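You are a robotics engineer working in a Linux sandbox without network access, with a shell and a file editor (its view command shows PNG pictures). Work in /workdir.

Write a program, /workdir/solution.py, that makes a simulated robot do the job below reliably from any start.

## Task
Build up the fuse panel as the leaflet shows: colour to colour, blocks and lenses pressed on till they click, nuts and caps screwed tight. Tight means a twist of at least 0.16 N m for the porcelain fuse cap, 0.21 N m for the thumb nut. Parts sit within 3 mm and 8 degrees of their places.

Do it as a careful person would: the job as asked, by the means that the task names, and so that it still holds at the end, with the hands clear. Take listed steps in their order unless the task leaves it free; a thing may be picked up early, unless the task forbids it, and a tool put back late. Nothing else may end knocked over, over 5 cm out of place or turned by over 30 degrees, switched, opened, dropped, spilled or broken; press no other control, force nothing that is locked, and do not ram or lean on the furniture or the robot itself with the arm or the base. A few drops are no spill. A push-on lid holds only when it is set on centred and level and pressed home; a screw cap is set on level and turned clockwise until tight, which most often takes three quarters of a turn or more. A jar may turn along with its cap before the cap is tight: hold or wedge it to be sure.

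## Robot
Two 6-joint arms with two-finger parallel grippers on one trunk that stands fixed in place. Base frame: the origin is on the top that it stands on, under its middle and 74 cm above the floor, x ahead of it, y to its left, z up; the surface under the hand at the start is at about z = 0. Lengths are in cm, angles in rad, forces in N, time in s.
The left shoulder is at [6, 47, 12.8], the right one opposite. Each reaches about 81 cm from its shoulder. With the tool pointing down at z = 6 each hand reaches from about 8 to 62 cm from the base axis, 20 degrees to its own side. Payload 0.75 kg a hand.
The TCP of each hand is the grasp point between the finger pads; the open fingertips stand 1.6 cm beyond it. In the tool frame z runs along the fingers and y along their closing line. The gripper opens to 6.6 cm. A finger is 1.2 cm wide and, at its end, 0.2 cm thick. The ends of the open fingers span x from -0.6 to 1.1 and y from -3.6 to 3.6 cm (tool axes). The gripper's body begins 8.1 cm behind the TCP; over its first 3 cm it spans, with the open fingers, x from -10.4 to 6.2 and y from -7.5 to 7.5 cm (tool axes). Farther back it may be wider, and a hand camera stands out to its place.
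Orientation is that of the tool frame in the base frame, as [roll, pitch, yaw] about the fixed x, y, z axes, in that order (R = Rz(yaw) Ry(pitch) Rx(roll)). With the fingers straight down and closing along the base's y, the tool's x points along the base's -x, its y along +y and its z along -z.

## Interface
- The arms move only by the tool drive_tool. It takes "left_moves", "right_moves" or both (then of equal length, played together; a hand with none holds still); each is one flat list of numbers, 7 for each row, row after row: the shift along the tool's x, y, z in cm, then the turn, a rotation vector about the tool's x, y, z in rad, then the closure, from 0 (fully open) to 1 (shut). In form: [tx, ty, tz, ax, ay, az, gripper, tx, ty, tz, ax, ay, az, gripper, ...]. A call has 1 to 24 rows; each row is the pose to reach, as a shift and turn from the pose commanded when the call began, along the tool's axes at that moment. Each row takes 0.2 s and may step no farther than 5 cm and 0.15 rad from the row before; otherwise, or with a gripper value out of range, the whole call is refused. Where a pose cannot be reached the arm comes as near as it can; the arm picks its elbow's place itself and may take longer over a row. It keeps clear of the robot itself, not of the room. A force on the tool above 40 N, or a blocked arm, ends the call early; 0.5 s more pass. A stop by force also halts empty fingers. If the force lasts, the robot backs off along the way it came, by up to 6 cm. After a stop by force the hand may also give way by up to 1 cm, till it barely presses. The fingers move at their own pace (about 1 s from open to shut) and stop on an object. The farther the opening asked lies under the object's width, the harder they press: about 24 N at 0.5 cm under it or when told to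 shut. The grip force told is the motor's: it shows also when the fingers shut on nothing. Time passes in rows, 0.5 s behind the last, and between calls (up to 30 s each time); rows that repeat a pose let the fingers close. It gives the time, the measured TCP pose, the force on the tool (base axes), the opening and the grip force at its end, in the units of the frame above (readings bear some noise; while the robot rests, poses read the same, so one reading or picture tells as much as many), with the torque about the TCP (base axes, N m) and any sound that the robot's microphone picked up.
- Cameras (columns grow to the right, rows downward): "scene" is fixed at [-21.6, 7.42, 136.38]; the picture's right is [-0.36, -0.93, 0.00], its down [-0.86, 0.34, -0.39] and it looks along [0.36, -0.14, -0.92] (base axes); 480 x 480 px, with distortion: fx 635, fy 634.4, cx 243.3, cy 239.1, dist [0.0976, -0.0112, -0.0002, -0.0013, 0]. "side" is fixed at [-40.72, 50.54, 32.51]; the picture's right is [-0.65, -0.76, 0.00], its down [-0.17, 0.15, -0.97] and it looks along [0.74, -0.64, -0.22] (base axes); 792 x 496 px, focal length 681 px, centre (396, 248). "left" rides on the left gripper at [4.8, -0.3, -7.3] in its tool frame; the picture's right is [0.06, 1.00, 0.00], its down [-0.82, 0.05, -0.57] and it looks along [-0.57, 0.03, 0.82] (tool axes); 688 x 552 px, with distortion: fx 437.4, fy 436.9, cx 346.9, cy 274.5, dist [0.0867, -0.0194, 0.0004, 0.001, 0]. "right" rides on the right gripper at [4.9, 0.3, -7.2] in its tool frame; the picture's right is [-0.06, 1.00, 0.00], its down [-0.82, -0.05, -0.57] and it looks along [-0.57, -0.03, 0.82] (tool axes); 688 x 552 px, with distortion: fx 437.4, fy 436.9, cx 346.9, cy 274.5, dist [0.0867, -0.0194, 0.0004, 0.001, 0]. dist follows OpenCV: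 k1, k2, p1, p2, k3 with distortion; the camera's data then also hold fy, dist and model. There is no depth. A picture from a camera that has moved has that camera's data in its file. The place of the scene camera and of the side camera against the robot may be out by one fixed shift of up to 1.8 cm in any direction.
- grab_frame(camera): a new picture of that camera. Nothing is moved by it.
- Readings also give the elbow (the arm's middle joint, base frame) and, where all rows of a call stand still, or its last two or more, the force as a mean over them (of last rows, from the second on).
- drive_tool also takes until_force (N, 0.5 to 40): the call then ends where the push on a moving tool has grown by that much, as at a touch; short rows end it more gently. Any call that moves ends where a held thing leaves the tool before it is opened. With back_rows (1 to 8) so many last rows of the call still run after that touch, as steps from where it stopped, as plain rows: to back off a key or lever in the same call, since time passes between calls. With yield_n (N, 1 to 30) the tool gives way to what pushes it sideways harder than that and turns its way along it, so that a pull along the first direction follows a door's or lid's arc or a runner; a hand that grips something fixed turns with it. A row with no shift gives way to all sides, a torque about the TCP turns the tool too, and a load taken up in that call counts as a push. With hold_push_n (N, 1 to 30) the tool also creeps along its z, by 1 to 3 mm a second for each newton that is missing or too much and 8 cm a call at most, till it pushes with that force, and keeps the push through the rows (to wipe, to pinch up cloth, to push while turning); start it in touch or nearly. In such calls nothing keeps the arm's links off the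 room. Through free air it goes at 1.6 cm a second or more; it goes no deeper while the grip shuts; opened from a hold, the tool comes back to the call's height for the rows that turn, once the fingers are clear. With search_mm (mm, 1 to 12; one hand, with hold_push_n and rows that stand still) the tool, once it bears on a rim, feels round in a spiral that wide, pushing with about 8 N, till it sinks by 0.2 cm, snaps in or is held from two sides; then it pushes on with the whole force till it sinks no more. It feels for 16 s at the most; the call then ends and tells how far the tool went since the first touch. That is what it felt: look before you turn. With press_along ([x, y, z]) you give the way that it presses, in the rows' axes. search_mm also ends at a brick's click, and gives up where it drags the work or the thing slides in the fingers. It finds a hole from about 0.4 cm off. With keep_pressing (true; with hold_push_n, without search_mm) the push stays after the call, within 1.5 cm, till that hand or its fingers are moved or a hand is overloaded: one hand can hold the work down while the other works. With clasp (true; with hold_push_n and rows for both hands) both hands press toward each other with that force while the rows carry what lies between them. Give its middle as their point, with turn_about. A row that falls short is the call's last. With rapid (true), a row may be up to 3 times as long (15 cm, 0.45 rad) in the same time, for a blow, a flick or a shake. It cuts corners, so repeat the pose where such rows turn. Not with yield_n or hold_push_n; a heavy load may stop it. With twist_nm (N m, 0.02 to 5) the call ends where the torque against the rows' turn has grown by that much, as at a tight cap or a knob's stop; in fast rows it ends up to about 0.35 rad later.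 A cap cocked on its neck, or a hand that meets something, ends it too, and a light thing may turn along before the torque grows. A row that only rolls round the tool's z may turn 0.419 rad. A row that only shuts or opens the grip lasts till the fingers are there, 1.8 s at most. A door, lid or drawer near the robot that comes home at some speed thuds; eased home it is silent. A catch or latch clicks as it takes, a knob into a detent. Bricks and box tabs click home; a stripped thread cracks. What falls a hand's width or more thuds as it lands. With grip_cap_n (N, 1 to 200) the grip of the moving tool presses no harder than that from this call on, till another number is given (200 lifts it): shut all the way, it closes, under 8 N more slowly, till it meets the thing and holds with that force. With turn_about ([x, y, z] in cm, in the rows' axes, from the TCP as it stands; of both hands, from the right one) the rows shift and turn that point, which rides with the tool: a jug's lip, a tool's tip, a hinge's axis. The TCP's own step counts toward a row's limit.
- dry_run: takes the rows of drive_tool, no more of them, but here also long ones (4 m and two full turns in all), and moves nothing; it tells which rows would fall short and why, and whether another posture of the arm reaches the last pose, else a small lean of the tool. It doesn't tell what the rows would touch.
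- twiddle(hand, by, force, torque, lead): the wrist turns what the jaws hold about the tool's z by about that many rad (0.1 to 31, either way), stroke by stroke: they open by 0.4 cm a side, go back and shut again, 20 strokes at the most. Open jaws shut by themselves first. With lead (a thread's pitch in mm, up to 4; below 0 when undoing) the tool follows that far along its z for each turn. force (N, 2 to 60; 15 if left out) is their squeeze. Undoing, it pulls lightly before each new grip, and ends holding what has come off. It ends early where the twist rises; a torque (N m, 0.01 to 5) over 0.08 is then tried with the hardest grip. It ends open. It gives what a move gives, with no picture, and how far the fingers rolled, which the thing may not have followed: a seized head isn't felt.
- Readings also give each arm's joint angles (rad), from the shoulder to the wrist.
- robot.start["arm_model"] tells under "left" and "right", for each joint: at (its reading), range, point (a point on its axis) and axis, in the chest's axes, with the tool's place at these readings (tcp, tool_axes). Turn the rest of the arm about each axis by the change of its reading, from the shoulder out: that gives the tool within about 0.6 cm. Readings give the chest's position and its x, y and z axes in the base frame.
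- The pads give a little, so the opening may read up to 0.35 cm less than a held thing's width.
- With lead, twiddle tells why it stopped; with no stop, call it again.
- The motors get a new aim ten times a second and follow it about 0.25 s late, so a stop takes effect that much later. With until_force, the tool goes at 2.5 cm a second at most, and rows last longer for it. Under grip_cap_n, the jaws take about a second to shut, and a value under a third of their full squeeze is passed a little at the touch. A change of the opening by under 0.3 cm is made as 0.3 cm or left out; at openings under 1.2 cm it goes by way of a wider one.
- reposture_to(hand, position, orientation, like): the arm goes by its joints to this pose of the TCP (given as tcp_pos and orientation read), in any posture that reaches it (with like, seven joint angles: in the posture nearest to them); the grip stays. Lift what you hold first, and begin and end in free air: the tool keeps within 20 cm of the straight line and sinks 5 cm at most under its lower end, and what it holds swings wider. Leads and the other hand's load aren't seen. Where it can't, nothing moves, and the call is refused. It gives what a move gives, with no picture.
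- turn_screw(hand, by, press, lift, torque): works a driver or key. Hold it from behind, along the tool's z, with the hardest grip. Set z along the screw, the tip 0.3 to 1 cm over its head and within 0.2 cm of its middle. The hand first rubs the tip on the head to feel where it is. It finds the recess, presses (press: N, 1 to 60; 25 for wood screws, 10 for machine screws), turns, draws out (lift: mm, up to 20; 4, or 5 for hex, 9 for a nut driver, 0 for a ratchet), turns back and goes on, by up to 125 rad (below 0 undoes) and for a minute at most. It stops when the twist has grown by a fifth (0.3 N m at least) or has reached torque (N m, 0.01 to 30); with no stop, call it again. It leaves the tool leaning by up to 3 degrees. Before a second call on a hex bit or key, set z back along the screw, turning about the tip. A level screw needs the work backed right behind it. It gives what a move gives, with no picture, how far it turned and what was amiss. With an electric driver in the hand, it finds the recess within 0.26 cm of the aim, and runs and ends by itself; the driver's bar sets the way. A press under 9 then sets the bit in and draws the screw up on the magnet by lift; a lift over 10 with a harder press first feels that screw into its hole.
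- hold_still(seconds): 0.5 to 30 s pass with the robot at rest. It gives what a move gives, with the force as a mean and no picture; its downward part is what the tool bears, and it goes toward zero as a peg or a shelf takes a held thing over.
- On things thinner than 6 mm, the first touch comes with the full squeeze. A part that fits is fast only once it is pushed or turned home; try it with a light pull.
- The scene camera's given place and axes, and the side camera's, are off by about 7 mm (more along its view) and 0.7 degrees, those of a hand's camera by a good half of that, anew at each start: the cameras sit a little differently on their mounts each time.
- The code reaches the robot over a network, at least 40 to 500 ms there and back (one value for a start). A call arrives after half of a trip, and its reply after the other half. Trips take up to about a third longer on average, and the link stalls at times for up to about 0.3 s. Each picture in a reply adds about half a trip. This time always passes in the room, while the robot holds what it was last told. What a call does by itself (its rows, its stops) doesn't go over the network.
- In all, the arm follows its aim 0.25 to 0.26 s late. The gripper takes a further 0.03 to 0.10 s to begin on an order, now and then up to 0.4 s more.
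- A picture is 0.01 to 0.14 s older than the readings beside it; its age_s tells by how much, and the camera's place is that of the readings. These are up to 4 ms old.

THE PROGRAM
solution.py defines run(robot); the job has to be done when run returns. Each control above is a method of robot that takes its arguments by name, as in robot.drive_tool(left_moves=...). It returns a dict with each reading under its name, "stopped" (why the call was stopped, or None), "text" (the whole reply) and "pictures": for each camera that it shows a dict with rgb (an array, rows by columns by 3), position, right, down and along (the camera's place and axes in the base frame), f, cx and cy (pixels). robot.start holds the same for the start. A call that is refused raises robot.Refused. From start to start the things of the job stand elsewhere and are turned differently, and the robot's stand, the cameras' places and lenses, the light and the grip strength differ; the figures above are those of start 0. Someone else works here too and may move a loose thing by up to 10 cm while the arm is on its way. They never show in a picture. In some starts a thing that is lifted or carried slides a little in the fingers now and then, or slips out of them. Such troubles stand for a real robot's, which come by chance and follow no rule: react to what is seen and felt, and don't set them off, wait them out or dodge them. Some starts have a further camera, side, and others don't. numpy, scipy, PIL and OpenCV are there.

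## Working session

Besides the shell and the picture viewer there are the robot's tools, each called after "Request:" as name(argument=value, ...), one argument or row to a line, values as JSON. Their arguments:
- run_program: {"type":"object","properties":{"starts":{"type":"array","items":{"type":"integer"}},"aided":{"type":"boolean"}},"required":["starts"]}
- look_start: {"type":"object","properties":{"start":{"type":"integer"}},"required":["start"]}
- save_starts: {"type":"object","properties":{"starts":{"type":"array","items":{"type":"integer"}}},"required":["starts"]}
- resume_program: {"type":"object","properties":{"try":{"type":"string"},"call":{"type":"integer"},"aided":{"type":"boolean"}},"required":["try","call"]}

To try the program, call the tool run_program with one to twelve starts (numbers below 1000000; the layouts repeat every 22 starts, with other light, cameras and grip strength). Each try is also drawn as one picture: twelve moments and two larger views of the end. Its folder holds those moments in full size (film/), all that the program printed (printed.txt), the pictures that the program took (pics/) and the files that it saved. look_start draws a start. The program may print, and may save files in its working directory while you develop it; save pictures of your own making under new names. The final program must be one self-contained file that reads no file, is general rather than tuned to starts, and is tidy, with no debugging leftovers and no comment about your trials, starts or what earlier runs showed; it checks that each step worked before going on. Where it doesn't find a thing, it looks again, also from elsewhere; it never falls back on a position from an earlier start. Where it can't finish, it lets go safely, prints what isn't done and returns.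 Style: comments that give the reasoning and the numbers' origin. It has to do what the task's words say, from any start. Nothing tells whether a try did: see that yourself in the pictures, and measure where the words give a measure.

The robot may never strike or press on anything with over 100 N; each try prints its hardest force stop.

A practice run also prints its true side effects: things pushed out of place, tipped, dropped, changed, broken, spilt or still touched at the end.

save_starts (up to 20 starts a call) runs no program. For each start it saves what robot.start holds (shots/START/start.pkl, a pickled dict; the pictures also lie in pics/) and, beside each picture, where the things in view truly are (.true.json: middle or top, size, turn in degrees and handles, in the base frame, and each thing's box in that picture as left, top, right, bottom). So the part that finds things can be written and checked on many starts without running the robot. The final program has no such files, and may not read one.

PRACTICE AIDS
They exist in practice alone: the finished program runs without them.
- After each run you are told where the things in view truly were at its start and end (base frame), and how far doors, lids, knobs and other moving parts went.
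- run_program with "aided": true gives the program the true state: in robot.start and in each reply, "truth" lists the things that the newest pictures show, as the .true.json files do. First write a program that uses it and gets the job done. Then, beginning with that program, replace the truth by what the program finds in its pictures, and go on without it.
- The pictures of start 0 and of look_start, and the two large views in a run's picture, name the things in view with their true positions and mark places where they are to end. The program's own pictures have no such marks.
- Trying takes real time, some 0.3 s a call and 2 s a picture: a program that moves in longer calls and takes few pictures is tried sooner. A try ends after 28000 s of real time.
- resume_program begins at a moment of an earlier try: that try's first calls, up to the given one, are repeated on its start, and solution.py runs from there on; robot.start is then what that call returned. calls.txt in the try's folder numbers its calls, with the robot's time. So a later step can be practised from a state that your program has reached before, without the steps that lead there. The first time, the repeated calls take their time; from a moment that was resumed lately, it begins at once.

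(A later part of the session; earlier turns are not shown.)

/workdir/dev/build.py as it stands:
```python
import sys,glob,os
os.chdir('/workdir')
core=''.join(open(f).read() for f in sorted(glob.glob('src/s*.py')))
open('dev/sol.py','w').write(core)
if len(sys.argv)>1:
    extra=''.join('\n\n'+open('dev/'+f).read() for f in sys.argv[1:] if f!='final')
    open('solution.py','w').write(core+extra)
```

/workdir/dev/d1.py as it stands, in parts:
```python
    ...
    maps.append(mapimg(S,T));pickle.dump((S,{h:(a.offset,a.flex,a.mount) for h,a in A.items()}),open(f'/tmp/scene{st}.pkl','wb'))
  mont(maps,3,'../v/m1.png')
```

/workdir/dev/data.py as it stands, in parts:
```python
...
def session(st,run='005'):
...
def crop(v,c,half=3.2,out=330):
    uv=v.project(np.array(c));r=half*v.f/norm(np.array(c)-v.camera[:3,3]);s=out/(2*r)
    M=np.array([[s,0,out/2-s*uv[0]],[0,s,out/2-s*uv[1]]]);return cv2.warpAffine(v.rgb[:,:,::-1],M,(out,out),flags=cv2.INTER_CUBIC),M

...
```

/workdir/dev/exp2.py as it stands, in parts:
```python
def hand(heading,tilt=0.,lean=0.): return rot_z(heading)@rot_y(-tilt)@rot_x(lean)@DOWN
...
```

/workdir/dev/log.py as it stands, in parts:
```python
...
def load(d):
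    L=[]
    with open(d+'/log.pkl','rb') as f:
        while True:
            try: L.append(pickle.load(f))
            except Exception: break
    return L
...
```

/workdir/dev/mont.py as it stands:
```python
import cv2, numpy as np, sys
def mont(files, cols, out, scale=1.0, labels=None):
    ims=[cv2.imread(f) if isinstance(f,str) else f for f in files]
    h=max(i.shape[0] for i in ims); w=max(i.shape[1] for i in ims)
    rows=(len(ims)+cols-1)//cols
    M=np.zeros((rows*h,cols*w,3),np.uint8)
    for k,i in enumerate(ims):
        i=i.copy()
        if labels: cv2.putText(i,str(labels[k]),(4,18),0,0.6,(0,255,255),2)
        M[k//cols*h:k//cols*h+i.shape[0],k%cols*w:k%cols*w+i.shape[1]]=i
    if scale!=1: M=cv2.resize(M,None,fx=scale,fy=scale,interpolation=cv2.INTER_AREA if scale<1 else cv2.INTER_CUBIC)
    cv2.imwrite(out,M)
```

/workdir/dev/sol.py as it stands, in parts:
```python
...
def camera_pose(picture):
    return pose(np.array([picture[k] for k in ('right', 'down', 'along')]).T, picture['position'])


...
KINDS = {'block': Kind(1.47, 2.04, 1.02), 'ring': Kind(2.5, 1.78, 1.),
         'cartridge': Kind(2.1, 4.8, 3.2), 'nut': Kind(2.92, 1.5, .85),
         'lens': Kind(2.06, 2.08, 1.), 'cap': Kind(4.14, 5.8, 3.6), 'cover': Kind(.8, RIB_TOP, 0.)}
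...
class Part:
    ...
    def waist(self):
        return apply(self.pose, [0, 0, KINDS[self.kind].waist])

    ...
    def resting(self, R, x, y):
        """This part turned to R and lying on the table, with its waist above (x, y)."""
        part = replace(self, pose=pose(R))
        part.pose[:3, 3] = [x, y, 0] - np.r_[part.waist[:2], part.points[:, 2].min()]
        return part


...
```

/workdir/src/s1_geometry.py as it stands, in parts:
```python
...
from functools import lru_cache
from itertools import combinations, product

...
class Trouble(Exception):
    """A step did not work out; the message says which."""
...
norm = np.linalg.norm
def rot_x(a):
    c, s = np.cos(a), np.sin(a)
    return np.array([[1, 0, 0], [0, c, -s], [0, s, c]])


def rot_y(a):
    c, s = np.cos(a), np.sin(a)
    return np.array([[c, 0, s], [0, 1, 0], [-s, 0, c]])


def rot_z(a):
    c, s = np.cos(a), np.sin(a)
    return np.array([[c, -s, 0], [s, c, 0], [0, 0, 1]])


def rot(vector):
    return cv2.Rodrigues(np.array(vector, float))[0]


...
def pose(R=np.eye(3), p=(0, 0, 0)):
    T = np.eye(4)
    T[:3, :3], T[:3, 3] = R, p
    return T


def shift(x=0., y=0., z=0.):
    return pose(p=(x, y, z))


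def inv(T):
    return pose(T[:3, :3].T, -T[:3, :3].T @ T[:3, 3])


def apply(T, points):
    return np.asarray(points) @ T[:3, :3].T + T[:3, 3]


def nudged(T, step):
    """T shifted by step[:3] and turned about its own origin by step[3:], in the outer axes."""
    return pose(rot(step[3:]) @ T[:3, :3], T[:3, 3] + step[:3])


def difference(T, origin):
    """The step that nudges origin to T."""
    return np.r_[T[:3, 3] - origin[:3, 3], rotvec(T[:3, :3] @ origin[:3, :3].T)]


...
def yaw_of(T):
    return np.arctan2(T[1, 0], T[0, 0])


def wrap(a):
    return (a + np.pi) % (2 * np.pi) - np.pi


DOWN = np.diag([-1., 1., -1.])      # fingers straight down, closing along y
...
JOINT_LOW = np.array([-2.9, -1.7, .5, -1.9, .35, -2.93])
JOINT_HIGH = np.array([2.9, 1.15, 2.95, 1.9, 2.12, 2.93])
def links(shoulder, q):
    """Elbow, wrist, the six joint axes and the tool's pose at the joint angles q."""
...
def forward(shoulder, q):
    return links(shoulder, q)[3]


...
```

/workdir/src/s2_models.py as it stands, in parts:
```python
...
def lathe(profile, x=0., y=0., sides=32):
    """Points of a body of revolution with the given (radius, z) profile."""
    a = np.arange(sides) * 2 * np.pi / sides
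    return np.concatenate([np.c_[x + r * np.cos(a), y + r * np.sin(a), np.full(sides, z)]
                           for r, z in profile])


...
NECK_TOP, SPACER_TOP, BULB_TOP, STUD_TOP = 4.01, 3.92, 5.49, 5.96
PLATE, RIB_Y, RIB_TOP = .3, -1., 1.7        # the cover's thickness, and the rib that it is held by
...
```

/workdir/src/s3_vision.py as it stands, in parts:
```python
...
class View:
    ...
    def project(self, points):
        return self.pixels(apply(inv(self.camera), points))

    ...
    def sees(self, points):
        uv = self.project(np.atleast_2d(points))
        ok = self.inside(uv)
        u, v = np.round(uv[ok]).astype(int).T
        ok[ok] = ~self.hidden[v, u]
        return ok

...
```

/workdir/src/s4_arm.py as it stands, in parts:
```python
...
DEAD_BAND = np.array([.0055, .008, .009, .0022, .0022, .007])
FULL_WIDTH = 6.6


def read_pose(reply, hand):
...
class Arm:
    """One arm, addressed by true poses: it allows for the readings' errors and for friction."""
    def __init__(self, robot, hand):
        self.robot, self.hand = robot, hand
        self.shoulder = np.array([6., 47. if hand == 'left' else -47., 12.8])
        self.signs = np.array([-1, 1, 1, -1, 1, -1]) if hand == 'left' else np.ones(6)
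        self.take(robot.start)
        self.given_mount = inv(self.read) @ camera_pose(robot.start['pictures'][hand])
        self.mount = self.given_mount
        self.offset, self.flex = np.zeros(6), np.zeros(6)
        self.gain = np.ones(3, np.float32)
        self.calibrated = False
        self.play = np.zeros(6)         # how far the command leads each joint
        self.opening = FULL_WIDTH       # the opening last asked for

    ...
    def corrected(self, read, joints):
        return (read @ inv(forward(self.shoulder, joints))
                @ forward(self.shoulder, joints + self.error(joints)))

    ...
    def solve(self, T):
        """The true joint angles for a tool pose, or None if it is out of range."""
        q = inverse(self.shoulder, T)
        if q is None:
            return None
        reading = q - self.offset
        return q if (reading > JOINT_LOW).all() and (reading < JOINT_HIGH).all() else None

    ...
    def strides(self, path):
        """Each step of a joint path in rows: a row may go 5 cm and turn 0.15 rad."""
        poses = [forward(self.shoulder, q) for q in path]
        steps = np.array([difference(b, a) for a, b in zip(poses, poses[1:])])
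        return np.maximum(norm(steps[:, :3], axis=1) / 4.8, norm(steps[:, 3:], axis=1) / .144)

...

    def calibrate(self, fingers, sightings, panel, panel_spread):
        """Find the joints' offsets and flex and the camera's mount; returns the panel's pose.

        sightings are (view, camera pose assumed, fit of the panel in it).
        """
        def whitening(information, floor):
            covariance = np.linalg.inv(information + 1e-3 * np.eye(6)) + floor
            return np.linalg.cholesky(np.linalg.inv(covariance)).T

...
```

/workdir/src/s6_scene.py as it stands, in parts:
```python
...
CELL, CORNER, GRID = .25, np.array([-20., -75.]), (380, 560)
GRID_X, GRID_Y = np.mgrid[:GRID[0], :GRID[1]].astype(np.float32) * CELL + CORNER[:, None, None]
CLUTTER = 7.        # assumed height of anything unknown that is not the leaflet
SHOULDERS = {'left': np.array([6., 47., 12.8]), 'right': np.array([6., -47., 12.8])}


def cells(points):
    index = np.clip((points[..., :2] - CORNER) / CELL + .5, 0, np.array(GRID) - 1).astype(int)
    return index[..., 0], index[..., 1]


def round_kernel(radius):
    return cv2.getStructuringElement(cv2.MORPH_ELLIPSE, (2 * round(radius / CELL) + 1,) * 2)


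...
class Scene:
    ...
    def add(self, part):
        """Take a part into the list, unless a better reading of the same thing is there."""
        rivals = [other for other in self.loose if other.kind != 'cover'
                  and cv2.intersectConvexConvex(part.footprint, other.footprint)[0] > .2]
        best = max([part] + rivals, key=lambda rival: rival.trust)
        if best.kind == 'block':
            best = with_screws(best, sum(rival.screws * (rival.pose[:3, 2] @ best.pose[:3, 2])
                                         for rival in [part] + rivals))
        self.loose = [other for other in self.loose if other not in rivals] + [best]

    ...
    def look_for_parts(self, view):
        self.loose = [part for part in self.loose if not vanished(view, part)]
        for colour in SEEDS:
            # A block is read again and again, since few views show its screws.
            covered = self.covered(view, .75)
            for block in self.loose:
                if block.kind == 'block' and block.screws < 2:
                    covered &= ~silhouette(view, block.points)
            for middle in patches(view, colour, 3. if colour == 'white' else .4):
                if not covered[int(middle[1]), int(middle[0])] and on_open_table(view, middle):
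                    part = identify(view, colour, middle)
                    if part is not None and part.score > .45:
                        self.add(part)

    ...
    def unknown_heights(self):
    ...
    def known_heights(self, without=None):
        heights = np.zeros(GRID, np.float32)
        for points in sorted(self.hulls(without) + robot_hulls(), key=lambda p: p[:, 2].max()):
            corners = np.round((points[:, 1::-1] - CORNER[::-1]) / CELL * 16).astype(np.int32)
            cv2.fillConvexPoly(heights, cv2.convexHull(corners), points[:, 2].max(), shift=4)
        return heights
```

```bash
cd /workdir && python3 - <<'EOF'
p='src/s4_arm.py';s=open(p).read()
s=s.replace('''FULL_WIDTH = 6.6
''','''FULL_WIDTH = 6.6
SHOULDERS = {'left': np.array([6., 47., 12.8]), 'right': np.array([6., -47., 12.8])}
''')
s=s.replace("self.shoulder = np.array([6., 47. if hand == 'left' else -47., 12.8])","self.shoulder = SHOULDERS[hand]")
s=s.replace('''        self.calibrated = False
''','''        self.fingers, self.sightings, self.calibrated = None, [], False
''')
a=s.index("    def calibrate(self, fingers")
s=s[:a]+'''    def note_panel(self, view, found):
        """Keep a sighting of the panel for the calibration."""
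        # The arm's own scatter, 0.3 mm and 0.1 degrees at the hand, as it shows at the panel.
        lever = np.eye(6)
        lever[:3, 3:] = np.cross(np.eye(3), found.pose[:3, 3] - view.tool[:3, 3]).T
        scatter = lever @ np.diag(np.square([.03] * 3 + [.002] * 3)) @ lever.T
        self.sightings.append((view.read, view.joints, view.camera, found.pose,
                               whitening(found.information, scatter)))

    def misses(self, x, panel):
        """Adopt the calibration x; how far the fingers and the panel then are from their pictures.

        x holds the joints' offsets, their flex per N m and the mount's error,
        in units of their usual spread.
        """
        self.offset = x[:6] * [.02, .02, .02, .05, .05, .05]
        self.flex = [0, 0, .0008, -.0055, -.006, 0] + x[6:12] * [0, .0005, .001, .002, .002, 0]
        self.mount = nudged(self.given_mount, x[12:] * [.4, .4, .4, .01, .01, .01])
        weight = whitening(self.fingers.information, np.diag(np.square([.015] * 3 + [.002] * 3)))
        rows = [weight @ difference(self.given_mount @ inv(self.mount), self.fingers.pose)]
        for read, joints, assumed, seen, weight in self.sightings:
            camera = self.corrected(read, joints) @ self.mount
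            rows.append(weight @ difference(assumed @ inv(camera) @ panel, seen))
        return np.concatenate(rows)


def whitening(information, scatter):
    covariance = np.linalg.inv(information + 1e-3 * np.eye(6)) + scatter
    return np.linalg.cholesky(np.linalg.inv(covariance)).T


def calibrate(arms, guess):
    """Calibrate the arms so that all their sightings show one panel, flat on the table."""
    def panel(x):
        return nudged(guess, x[:6] * [3, 3, .02, .001, .001, .2])

    def misses(x):
        own = x[6:].reshape(-1, 18)
        return np.concatenate([x] + [arm.misses(y, panel(x)) for arm, y in zip(arms, own)])

    x = least_squares(misses, np.zeros(6 + 18 * len(arms)), loss='soft_l1', f_scale=2,
                      max_nfev=15).x
    misses(x)
    for arm in arms:
        arm.calibrated = True
    return panel(x)
'''
open(p,'w').write(s)
p='src/s6_scene.py';s=open(p).read()
s=s.replace("SHOULDERS = {'left': np.array([6., 47., 12.8]), 'right': np.array([6., -47., 12.8])}\n","")
s=s.replace("if part is not None and part.score > .45:","if part is not None and part.score > .55:")
s=s.replace('''        rivals = [other for other in self.loose if other.kind != 'cover'
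                  and cv2.intersectConvexConvex(part.footprint, other.footprint)[0] > .2]
''','''        rivals = [other for other in self.loose
                  if cv2.intersectConvexConvex(part.footprint, other.footprint)[0] > .2]
        if any(rival.kind == 'cover' for rival in rivals):
            return
''')
open(p,'w').write(s)

open('src/s7_motion.py','w').write('''

# ------------------------------------------------------------------ motion
# The arm is a cloud of points that has to stay above a map of heights. So
# the way straight up from a free pose is always free.

PAD, TIP = .37, 1.6         # the middle of the fingertips' edge, in the tool's x and z


def lattice(x, y, z, step):
    ticks = [np.linspace(low, high, int((high - low) / step) + 2) for low, high in (x, y, z)]
    return np.stack(np.meshgrid(*ticks), -1).reshape(-1, 3)


@lru_cache(maxsize=None)
def hand_points(opening):
    """Points of the fingers, and of the rest of the hand, in the tool's frame."""
    fingers = [[x, side * (opening / 2 + out * (.13 + .46 * back)), TIP - back]
               for back in (0, .6, 1.3, 2.1, 3, 4, 5) for side in (-1, 1) for out in (0, 1)
               for x in np.linspace(-.13 - .36 * back, .87 + .2 * back, 3)]
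    half = opening / 2 + 4.3
    body = [lattice((-3, 2.6), (-half, half), (-8, -4.2), 2.4),     # the fingers' carriages
            lattice((-3.2, 3.2), (-7.7, 7.7), (-11, -8), 3.1),      # their rail
            lattice((3, 6.4), (-1.6, 1.6), (-10, -6.8), 3.5),       # the camera
            lattice((-10.4, -3), (-2.5, 2.5), (-14, -9.3), 2.6),    # a bracket opposite
            lattice((-3.5, 3.5), (-3.5, 3.5), (-23, -13), 3.6)]     # the wrist
    return np.array(fingers), np.concatenate(body)


def arm_points(arm, q, opening):
    """The same in the base frame, with the forearm's underside."""
    elbow, wrist, _, tool = links(arm.shoulder, q)
    fingers, body = hand_points(round(opening, 1))
    forearm = np.linspace(wrist, elbow, 7)[:, None] + [[3, 0, -3], [-3, 0, -3], [0, 3, -3], [0, -3, -3]]
    return apply(tool, fingers), np.r_[apply(tool, body), forearm.reshape(-1, 3)]


def sunk(points, heights):
    """How far the points reach into the heights; below 0 if they are clear."""
    return (heights[cells(points)] - points[:, 2]).max()


def attitude(heading, tilt=0., lean=0.):
    """A tool's rotation. Tilt swings the fingers toward the heading and lowers the camera."""
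    return rot_z(heading) @ rot_y(-tilt) @ rot_x(lean) @ DOWN


def outward(arm, point):
    """The level direction from the arm's shoulder to a point."""
    way = (point - arm.shoulder) * [1, 1, 0]
    return way / norm(way)


def bearing(arm, point):
    return np.arctan2(*outward(arm, point)[1::-1])


class Terrain:
    """The heights of all things, widened by several margins."""

    def __init__(self, scene, without=None):
        known, unknown = scene.known_heights(without), scene.unknown_heights()
        self.close = cv2.dilate(known, round_kernel(.25))
        self.near = cv2.dilate(known, round_kernel(.75))
        self.unknown = cv2.dilate(unknown, round_kernel(.5))
        self.wide = cv2.dilate(np.maximum(known, unknown), round_kernel(1.5))
        free = (np.maximum(known, unknown) == 0).astype(np.uint8)
        self.room = cv2.distanceTransform(free, cv2.DIST_L2, 5) * CELL

    def cost(self, arm, T, opening):
        """How awkward a pose is: under 1 is good, infinite is out of reach or in a known thing."""
        q = arm.solve(T)
        if q is None:
            return np.inf
        fingers, body = arm_points(arm, q, opening)
        if sunk(fingers, self.close) > -.1 or sunk(body, self.near) > -.6:
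            return np.inf
        margin = np.minimum(q - JOINT_LOW, JOINT_HIGH - q)
        return ((np.maximum(1 - margin / .35, 0) ** 2).sum() * 2
                + min(max(sunk(fingers, self.near), 0), 1.5)
                + min(max(sunk(body, self.wide) + 1.5, 0), 4) * .5
                + max(sunk(np.r_[fingers, body], self.unknown), 0) * 2)

    def danger(self, arm, path, load):
        """How much of a joint path passes within 1.5 cm of something."""
        total = 0.
        for q in path:
            points = [*arm_points(arm, q, arm.width), apply(forward(arm.shoulder, q), load)]
            total += min(max(sunk(np.concatenate(points), self.wide) + 1.5, 0), 4)
        return total

    def route(self, arm, goal, load=np.zeros((0, 3))):
        """A joint path up, across and down to the goal that keeps clear, or most nearly so."""
        def ascent(q, height):
            path, T = [q], forward(arm.shoulder, q)
            # Where the arm cannot rise straight, it draws toward the middle of its reach.
            way = outward(arm, T[:3, 3]) * np.sign(35 - norm((T[:3, 3] - arm.shoulder)[:2]))
            while T[2, 3] < height - .01:
                rise = min(1.5, height - T[2, 3]) * Z
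                steps = (shift(*rise + aside * way) @ T for aside in (0, .5, 1, 2))
                T = next((step for step in steps if arm.solve(step) is not None), None)
                if T is None:
                    break
                path.append(arm.solve(T))
            return path

        def between(a, b):
            return list(np.linspace(a, b, int(2 * arm.strides([a, (a + b) / 2, b]).sum()) + 2)[1:])

        if arm.solve(goal) is None:
            raise Trouble(f'the {arm.hand} arm cannot reach that far')
        options = []
        for detour, height in product(range(5), (0, 8, 10.5, 13, 16, 20, 25)):
            up, down = ascent(arm.posture, height), ascent(arm.solve(goal), height)
            stops = [up[-1], down[-1]]
            if detour:
                middle = forward(arm.shoulder, np.mean(stops, axis=0))
                inward = -outward(arm, middle[:3, 3])
                aside = (8 * inward, 8 * X, 16 * inward, 15 * X)[detour - 1]
                stops.insert(1, arm.solve(shift(*aside) @ middle))
                if stops[1] is None:
                    continue
            across = [q for a, b in zip(stops, stops[1:]) for q in between(a, b)]
            danger = self.danger(arm, [up[-1]] + across, load)
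            options.append((danger + .02 * len(options), up[1:] + across + down[-2::-1]))
            if danger == 0:
                break
        return min(options, key=lambda option: option[0])[1]

    def viewpoint(self, arm, aim, distance, heading, tilt=0., lean=0.):
        """A roomy tool pose, near the attitude wished for, from which the camera faces aim."""
        options = sorted(product(np.arange(-3, 3.1, .25), (0, .25, .5), (.42, .6, .8), (0, 5, 10)),
                         key=lambda o: abs(o[0]) + 3 * o[1] + 3 * o[2] + .15 * o[3])
        for turn, more_tilt, angle, farther in options:
            # The fingers hide what lies more than 0.8 rad from their direction.
            R = attitude(heading + turn, tilt + more_tilt, lean)
            sight = R @ [-np.sin(angle), 0, np.cos(angle)]
            T = pose(R, aim - (distance + farther) * sight - R @ arm.mount[:3, 3])
            if (self.cost(arm, T, FULL_WIDTH) < 1.2 and norm((T[:3, 3] - arm.shoulder)[:2]) > 20
                    and sunk(np.concatenate(arm_points(arm, arm.solve(T), FULL_WIDTH)),
                             self.wide) < -2):
                return T
        return None


# ---------------------------------------------------------------- planning
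# A part is built in by the right hand, from straight above. One that lies on
# its side, or beyond that hand's reach, is first set down again: picked with
# the hand tilted one way and set down with it tilted the other way, it makes
# a quarter turn.

# How the right hand holds a part to build it in: the tips' height above its
# underside, and its axis in the tool's x (0 where the wrist has to turn it).
BUILD_GRIPS = {'block': (1., PAD), 'ring': (1.15, PAD), 'cartridge': (3., PAD), 'nut': (.35, 0.),
               'lens': (.6, PAD), 'cap': (3.6, 0.), 'cover': (.6, PAD)}
HEADINGS = np.radians(np.arange(0, 360, 15))
QUARTER = np.pi / 2
REGRIP_COST = 4.

# tool: the pose that holds the part. span: the part's width between the fingers.
# back: how far behind that pose the hand stops to look at the part.
Grip = namedtuple('Grip', 'arm tool span opening back')
# target: the part as it is to be set down, or None if it can be built in.
Move = namedtuple('Move', 'cost grip target')


def grip_at(arm, part, tool):
    points = apply(inv(tool), part.points)
    span = KINDS['cover'].width if part.kind == 'cover' else np.ptp(points[:, 1])
    back = (part.points[:, 2].max() - apply(tool, TIP * Z)[2] + 1.5) / -tool[2, 2]
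    return Grip(arm, tool, span, min(span + 1.8, FULL_WIDTH), np.clip(back, 4, 6.5))


def closing_headings(part):
    """The tool's headings at which the fingers meet two opposite sides of the part."""
    level = [axis for axis in part.pose[:3, :3].T if abs(axis[2]) < .5]
    if part.kind != 'block':
        if abs(part.pose[2, 2]) > .9:
            return HEADINGS
        level = [part.pose[:3, 2]]
    return [np.arctan2(axis[1], axis[0]) + flip for axis in level for flip in (0, np.pi)]


class Planner:
    def __init__(self, scene, arms, part):
        self.left, self.right = arms['left'], arms['right']
        self.terrain = Terrain(scene, without=part)
        self.panel = scene.panel

    def grip_cost(self, grip):
        cost = self.terrain.cost(grip.arm, grip.tool, grip.opening)
        for step in (shift(z=-grip.back), shift(z=-grip.back / 2)):
            if cost < np.inf:
                cost = max(cost, self.terrain.cost(grip.arm, grip.tool @ step, grip.opening))
        liftable = cost < np.inf and grip.arm.solve(shift(z=5) @ grip.tool) is not None
        return cost if liftable else np.inf

    def to_build(self, part):
        """The best grip for building the part in from where it is."""
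        if not part.upright or norm((part.waist - self.right.shoulder)[:2]) > 60:
            return None
        tips, x = BUILD_GRIPS[part.kind]
        point = apply(part.pose, [0, RIB_Y * (part.kind == 'cover'), tips])
        headings = HEADINGS
        if part.kind in ('block', 'cover'):
            headings = yaw_of(part.pose) + QUARTER * (part.kind == 'block') + np.array([0, np.pi])
        moves = []
        for heading in headings:
            R = attitude(heading)
            grip = grip_at(self.right, part, pose(R, point - R @ [x, 0, TIP]))
            cost = self.grip_cost(grip) + .1 * abs(wrap(heading - bearing(self.right, point)))
            if part.kind == 'cover':
                on_panel = self.panel @ shift(z=SPACER_TOP + 4) @ inv(part.pose) @ grip.tool
                cost += self.terrain.cost(self.right, on_panel, 1.)
            moves.append(Move(cost, grip, None))
        return cheapest(moves)

    def picks(self, part):
        """Ways to pick the part for setting it down again: (cost, grip, turn), the best first."""
        best = {}
        for arm, heading, turn in product((self.left, self.right), closing_headings(part),
                                          (0, QUARTER, -QUARTER)):
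            turning = rot(-turn * attitude(heading)[:, 1])
            if turn and (turning @ part.pose[:3, 2])[2] < part.pose[2, 2] + .5:
                continue
            waists = [part.waist[2], part.resting(turning @ part.pose[:3, :3], 0, 0).waist[2]]
            tilts = -np.sign(turn) * np.radians([35, 40, 45, 50, 55]) if turn else \\
                np.radians([0, 20, -20, 35, -35])
            for tilt in tilts:
                # The fingertips' lower corner stays 0.3 cm above the table at both ends.
                both = np.array([tilt, tilt + turn])
                depth = np.clip(((waists - .5 * abs(np.sin(both)) - .3) / np.cos(both)).min(), .22, 1)
                R = attitude(heading, tilt)
                tool = pose(R, part.waist - R @ [PAD, 0, TIP - depth])
                if arm.solve(tool) is None:
                    continue
                grip = grip_at(arm, part, tool)
                cost = self.grip_cost(grip) + (0 if turn else 1.5 * abs(tilt))
                key = arm.hand, turn, tilt, round(grip.span)
                if cost < best.get(key, (np.inf,))[0]:
                    best[key] = cost, grip, turn
        return sorted(best.values(), key=lambda pick: pick[0])

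    def spots(self, part, arm, last):
        """Free places that the arm reaches, as (cost, x, y), the best first."""
        x, y, room = GRID_X[::10, ::10], GRID_Y[::10, ::10], self.terrain.room[::10, ::10]
        own, right = (np.hypot(x - a.shoulder[0], y - a.shoulder[1]) for a in (arm, self.right))
        cost = (.25 * np.maximum(8 - room, 0) + .015 * np.hypot(x - part.waist[0], y - part.waist[1])
                + .1 * np.maximum(own - 52, 0) + .1 * np.maximum(26 - own, 0)
                + (.12 if last else .03) * np.maximum(right - 50, 0))
        good = (room > KINDS[part.kind].height / 2 + 2) & (own < 67) & (own > 18) & (x > 2)
        if last:
            good &= right < 57
        return sorted(zip(cost[good], x[good], y[good]))[:45]

    def set_downs(self, part, grip, turn, last):
        """Ways to set the picked part down, as (cost, the part as it then stands)."""
        held = inv(grip.tool) @ part.pose
        turned = part.resting(rot(-turn * grip.tool[:3, 1]) @ part.pose[:3, :3], 0, 0)
        for spot_cost, x, y in self.spots(part, grip.arm, last):
            options = []
            for heading in HEADINGS[::2]:
                target = pose(rot_z(heading), (x, y, 0)) @ turned.pose
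                cost = self.grip_cost(grip._replace(tool=target @ inv(held)))
                if cost < 8:
                    options.append((spot_cost + cost, replace(part, pose=target)))
            options.sort(key=lambda option: option[0])
            yield from options[:1 if turned.upright and part.kind != 'block' else 3]

    def search(self, part, regrips):
        """The first move of a good plan with so many set-downs, with the whole plan's cost."""
        if regrips == 0:
            return self.to_build(part)
        picks = [(cost, grip, turn) for cost, grip, turn in self.picks(part)
                 if regrips > 1 or (rot(-turn * grip.tool[:3, 1]) @ part.pose[:3, 2])[2] > .9]
        best = None
        for pick_cost, grip, turn in picks[:8]:
            if best is not None and best.cost < pick_cost + 2:
                break
            options = islice(self.set_downs(part, grip, turn, regrips == 1), 8)
            for cost, target in sorted(options, key=lambda option: option[0])[:4 // regrips]:
                rest = self.search(target, regrips - 1)
                if rest is not None:
                    best = cheapest([best, Move(pick_cost + cost + rest.cost, grip, target)])
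        return best

    def plan(self, part):
        best = None
        for regrips in range(1 if part.kind == 'cover' else 4):
            if best is not None and best.cost < REGRIP_COST * regrips + 2:
                break
            move = self.search(part, regrips)
            best = cheapest([best, move and move._replace(cost=move.cost + REGRIP_COST * regrips)])
        return best


def cheapest(moves):
    return min((move for move in moves if move is not None and move.cost < np.inf),
               key=lambda move: move.cost, default=None)
''')
p='src/s1_geometry.py';s=open(p).read()
s=s.replace("import combinations, product","import combinations, islice, product")
open(p,'w').write(s)
EOF
cat > dev/d3.py <<'EOF'
from data import *
import sys,pickle
def desc(T): 
    return 'p%s h%d t%d'%(T[:3,3].round(0)[:2],np.degrees(np.arctan2(-T[0,1],T[1,1])),np.degrees(np.arcsin(-T[2,0])))
for st in map(int,sys.argv[1:]):
    S,C=pickle.load(open(f'/tmp/scene{st}.pkl','rb'));s=pickle.load(open(f'../shots/{st}/start.pkl','rb'))
    class R: start=s
    A={h:Arm(R,h) for h in C}
    for h,a in A.items(): a.offset,a.flex,a.mount=C[h]
    print('start',st);S.loose=[p for p in S.loose if p.score>.55]
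    for kind in('block','ring','cartridge','cover','nut','lens','cap'):
        for p in [p for p in S.loose if p.kind==kind and p.score>.68]:
            t0=time.time();out=[];q=p
            for i in range(4):
                m=Planner(S,A,q).plan(q)
                if m is None: out.append('NONE');break
                out.append('%s c%.1f %s'%(m.grip.arm.hand[0],m.cost,desc(m.grip.tool)))
                S.loose.remove(q)
                if m.target is None: break
                out.append('-> '+desc(m.target.pose@inv(q.pose)@m.grip.tool)+' |');q=m.target;S.loose.append(q)
            print('  %-15s %4.1fs'%(p,time.time()-t0),*out)
EOF
cd dev; python3 build.py; python3 d3.py 0 11
```

```text
start 0
  blue block       0.2s r c4.7 p[ 35. -40.] h147 t-35 -> p[ 35. -44.] h-62 t55 | r c0.0 p[ 35. -45.] h27 t0
  green block      0.1s r c4.6 p[ 16. -25.] h125 t-35 -> p[  6. -18.] h155 t54 | r c0.0 p[  5. -17.] h65 t0
  blue ring        0.0s r c0.0 p[17. -9.] h75 t0
  red ring         0.2s l c4.4 p[32.  8.] h-90 t0 -> p[13. -5.] h-60 t0 | r c0.0 p[13. -5.] h75 t0
  green ring       0.2s l c4.5 p[13. 20.] h0 t0 -> p[13. -5.] h0 t0 | r c0.0 p[13. -5.] h75 t0
  green cartridge  0.2s l c5.0 p[49. 11.] h180 t0 -> p[12. -5.] h-120 t0 | r c0.0 p[13. -5.] h75 t0
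  red cartridge    0.2s l c4.4 p[26. 14.] h0 t0 -> p[13. -5.] h0 t0 | r c0.0 p[13. -5.] h75 t0
  blue cartridge   0.2s l c4.5 p[33. 15.] h0 t0 -> p[13. -5.] h0 t0 | r c0.0 p[13. -5.] h75 t0
  grey cover       0.0s r c0.1 p[ 44. -14.] h91 t0
  brass nut        0.0s r c0.1 p[ 42. -51.] h75 t0
  brass nut        0.0s r c0.2 p[ 17. -35.] h45 t0
  orange lens      0.0s r c0.0 p[ 35. -34.] h29 t0
  orange lens      0.0s r c0.1 p[ 57. -42.] h-75 t0
  orange lens      0.0s r c0.0 p[ 17. -15.] h45 t0
  white cap        0.1s l c4.6 p[29. 20.] h-130 t-35 -> p[15.  0.] h-130 t54 | r c0.0 p[15.  0.] h75 t0
  white cap        0.1s l c5.2 p[55. 19.] h102 t-35 -> p[18.  5.] h-137 t54 | r c0.0 p[18.  5.] h75 t0
  white cap        0.9s NONE
start 11
  blue block       0.7s r c8.8 p[ 48. -46.] h-23 t0 -> p[ 50. -50.] h36 t0 | r c4.7 p[ 49. -49.] h126 t-35 -> p[ 52. -47.] h-53 t55 | r c0.1 p[ 53. -47.] h36 t0
  green block      0.1s r c4.5 p[ 42. -46.] h-3 t-35 -> p[ 41. -47.] h-123 t55 | r c0.1 p[ 40. -48.] h-33 t0
  blue ring        0.2s l c5.3 p[51. 14.] h180 t0 -> p[20.  5.] h180 t0 | r c0.0 p[20.  5.] h75 t0
  green ring       0.3s l c5.0 p[34. 10.] h0 t0 -> p[20.  5.] h0 t0 | r c0.0 p[20.  5.] h75 t0
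  red ring         0.2s l c6.1 p[59. 13.] h119 t-20 -> p[21.  5.] h0 t-20 | r c0.0 p[20.  5.] h75 t0
  green cartridge  0.3s l c5.0 p[29. 15.] h0 t0 -> p[20.  5.] h0 t0 | r c0.0 p[20.  5.] h75 t0
  blue cartridge   0.5s l c9.5 p[43. 25.] h94 t0 -> p[27.  7.] h-175 t0 | l c4.9 p[27.  7.] h-175 t-35 -> p[21.  5.] h-145 t54 | r c0.0 p[20.  5.] h75 t0
  red cartridge    0.3s l c5.1 p[32. 21.] h0 t0 -> p[20.  5.] h0 t0 | r c0.0 p[20.  5.] h75 t0
  grey cover       0.0s r c0.1 p[ 43. -13.] h88 t0
  brass nut        0.0s r c0.0 p[ 36. -37.] h14 t0
  brass nut        0.0s r c0.0 p[ 29. -34.] h29 t0
  orange lens      0.0s r c0.0 p[ 31. -40.] h14 t0
  orange lens      0.0s r c0.0 p[ 12. -14.] h75 t0
  orange lens      0.0s r c0.0 p[ 42. -37.] h14 t0
  white cap        1.6s l c14.6 p[12. -1.] h130 t20 -> p[12. -5.] h-169 t19 | l c9.8 p[12. -5.] h-169 t0 -> p[13. -5.] h-49 t0 | r c5.7 p[13. -5.] h130 t39 -> p[  8. -16.] h-49 t-49 | r c0.0 p[  8. -15.] h90 t0
  white cap        0.2s l c4.5 p[ 6. 15.] h-175 t39 -> p[13.  3.] h34 t-49 | r c0.1 p[12.  2.] h45 t0
  white cap        0.1s l c4.5 p[15. 21.] h-97 t-35 -> p[13.  3.] h-157 t55 | r c0.1 p[12.  2.] h45 t0
```

```bash
cd /workdir/dev; cat > d4.py <<'EOF'
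from data import *
ims=[]
for st in (0,11):
    A,V,P,T=session(st);n=0
    for v in V:
        if v.sees(np.array([[0,0,8.],[4,0,0]])).all() and norm(v.camera[:3,3])<50 and n<4:
            im,M=crop(v,[0,0,8],13,390);im=(255*(im/255.)**.6).astype(np.uint8);n+=1
            for r,z,x,c in((5,0,0,(0,255,0)),(5,4.5,0,(0,255,0)),(3.5,8,0,(255,0,255)),(2,14,-1,(0,255,255)),(2,22,-2.5,(0,255,255))):
                for p in v.project(lathe([(r,z)],x))@M[:,:2].T+M[:,2]: cv2.circle(im,tuple(np.round(p).astype(int)),1,c,-1)
            cv2.putText(im,str(v.camera[:3,3].round()),(4,380),0,.5,(0,255,255),1);ims.append(im)
mont(ims[:8],4,'../v/m1.png')
EOF
python3 d4.py
```

```text
(no output)
```

View /workdir/v/m1.png

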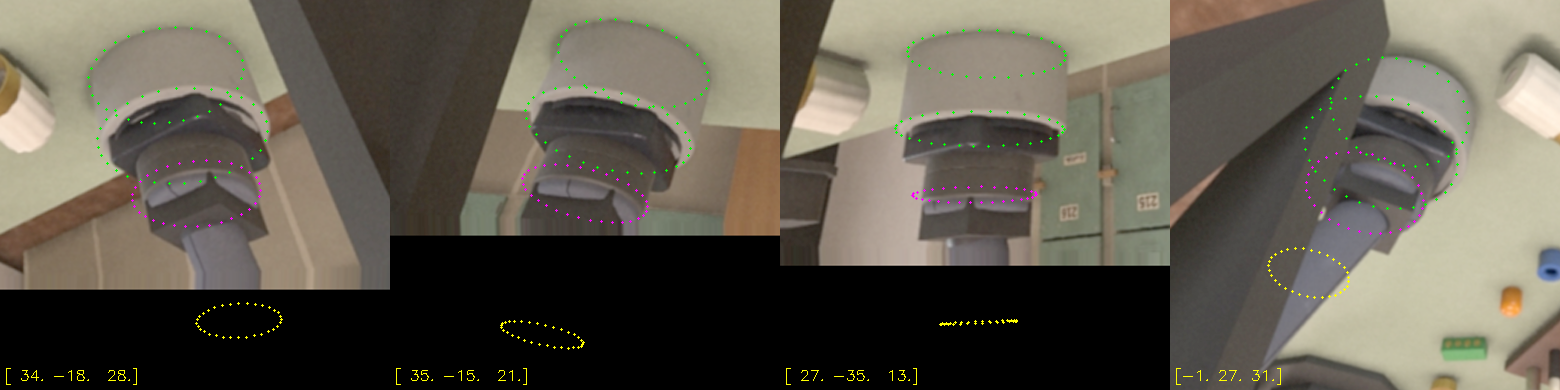

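```bash
cd /workdir/dev; python3 -c "
import cv2,numpy as np,pickle
from sol import *
from mont import mont
ims=[]
for st in (0,1,2,5,7,9):
    s=pickle.load(open(f'../shots/{st}/start.pkl','rb'))
    for cam in ('scene','side'):
        if cam not in s['pictures']: continue
        p=s['pictures'][cam];C=camera_pose(p);im=(255*(p['rgb'][:,:,::-1]/255.)**.7).astype(np.uint8).copy()
        for z in range(0,60,5):
            for q,col in (([0,0,z],(0,255,0)),([-.25*max(z-10,0),0,z],(0,0,255)),([0,-.25*max(z-10,0),z],(255,0,0))):
                c=apply(inv(C),q);u=c[:2]/c[2]*p['f']+[p['cx'],p['cy']];cv2.circle(im,tuple(u.astype(int)),2,col,-1)
        c=apply(inv(C),[0,0,20]);u=(c[:2]/c[2]*p['f']+[p['cx'],p['cy']]).astype(int)
        k=.75 if cam=='side' else 1.6
        ims.append(cv2.warpAffine(im,np.array([[k,0,130-k*u[0]],[0,k,200-k*u[1]]]),(260,400)))
mont(ims[:12],6,'../v/m1.png')
"

```

```text
(no output)
```

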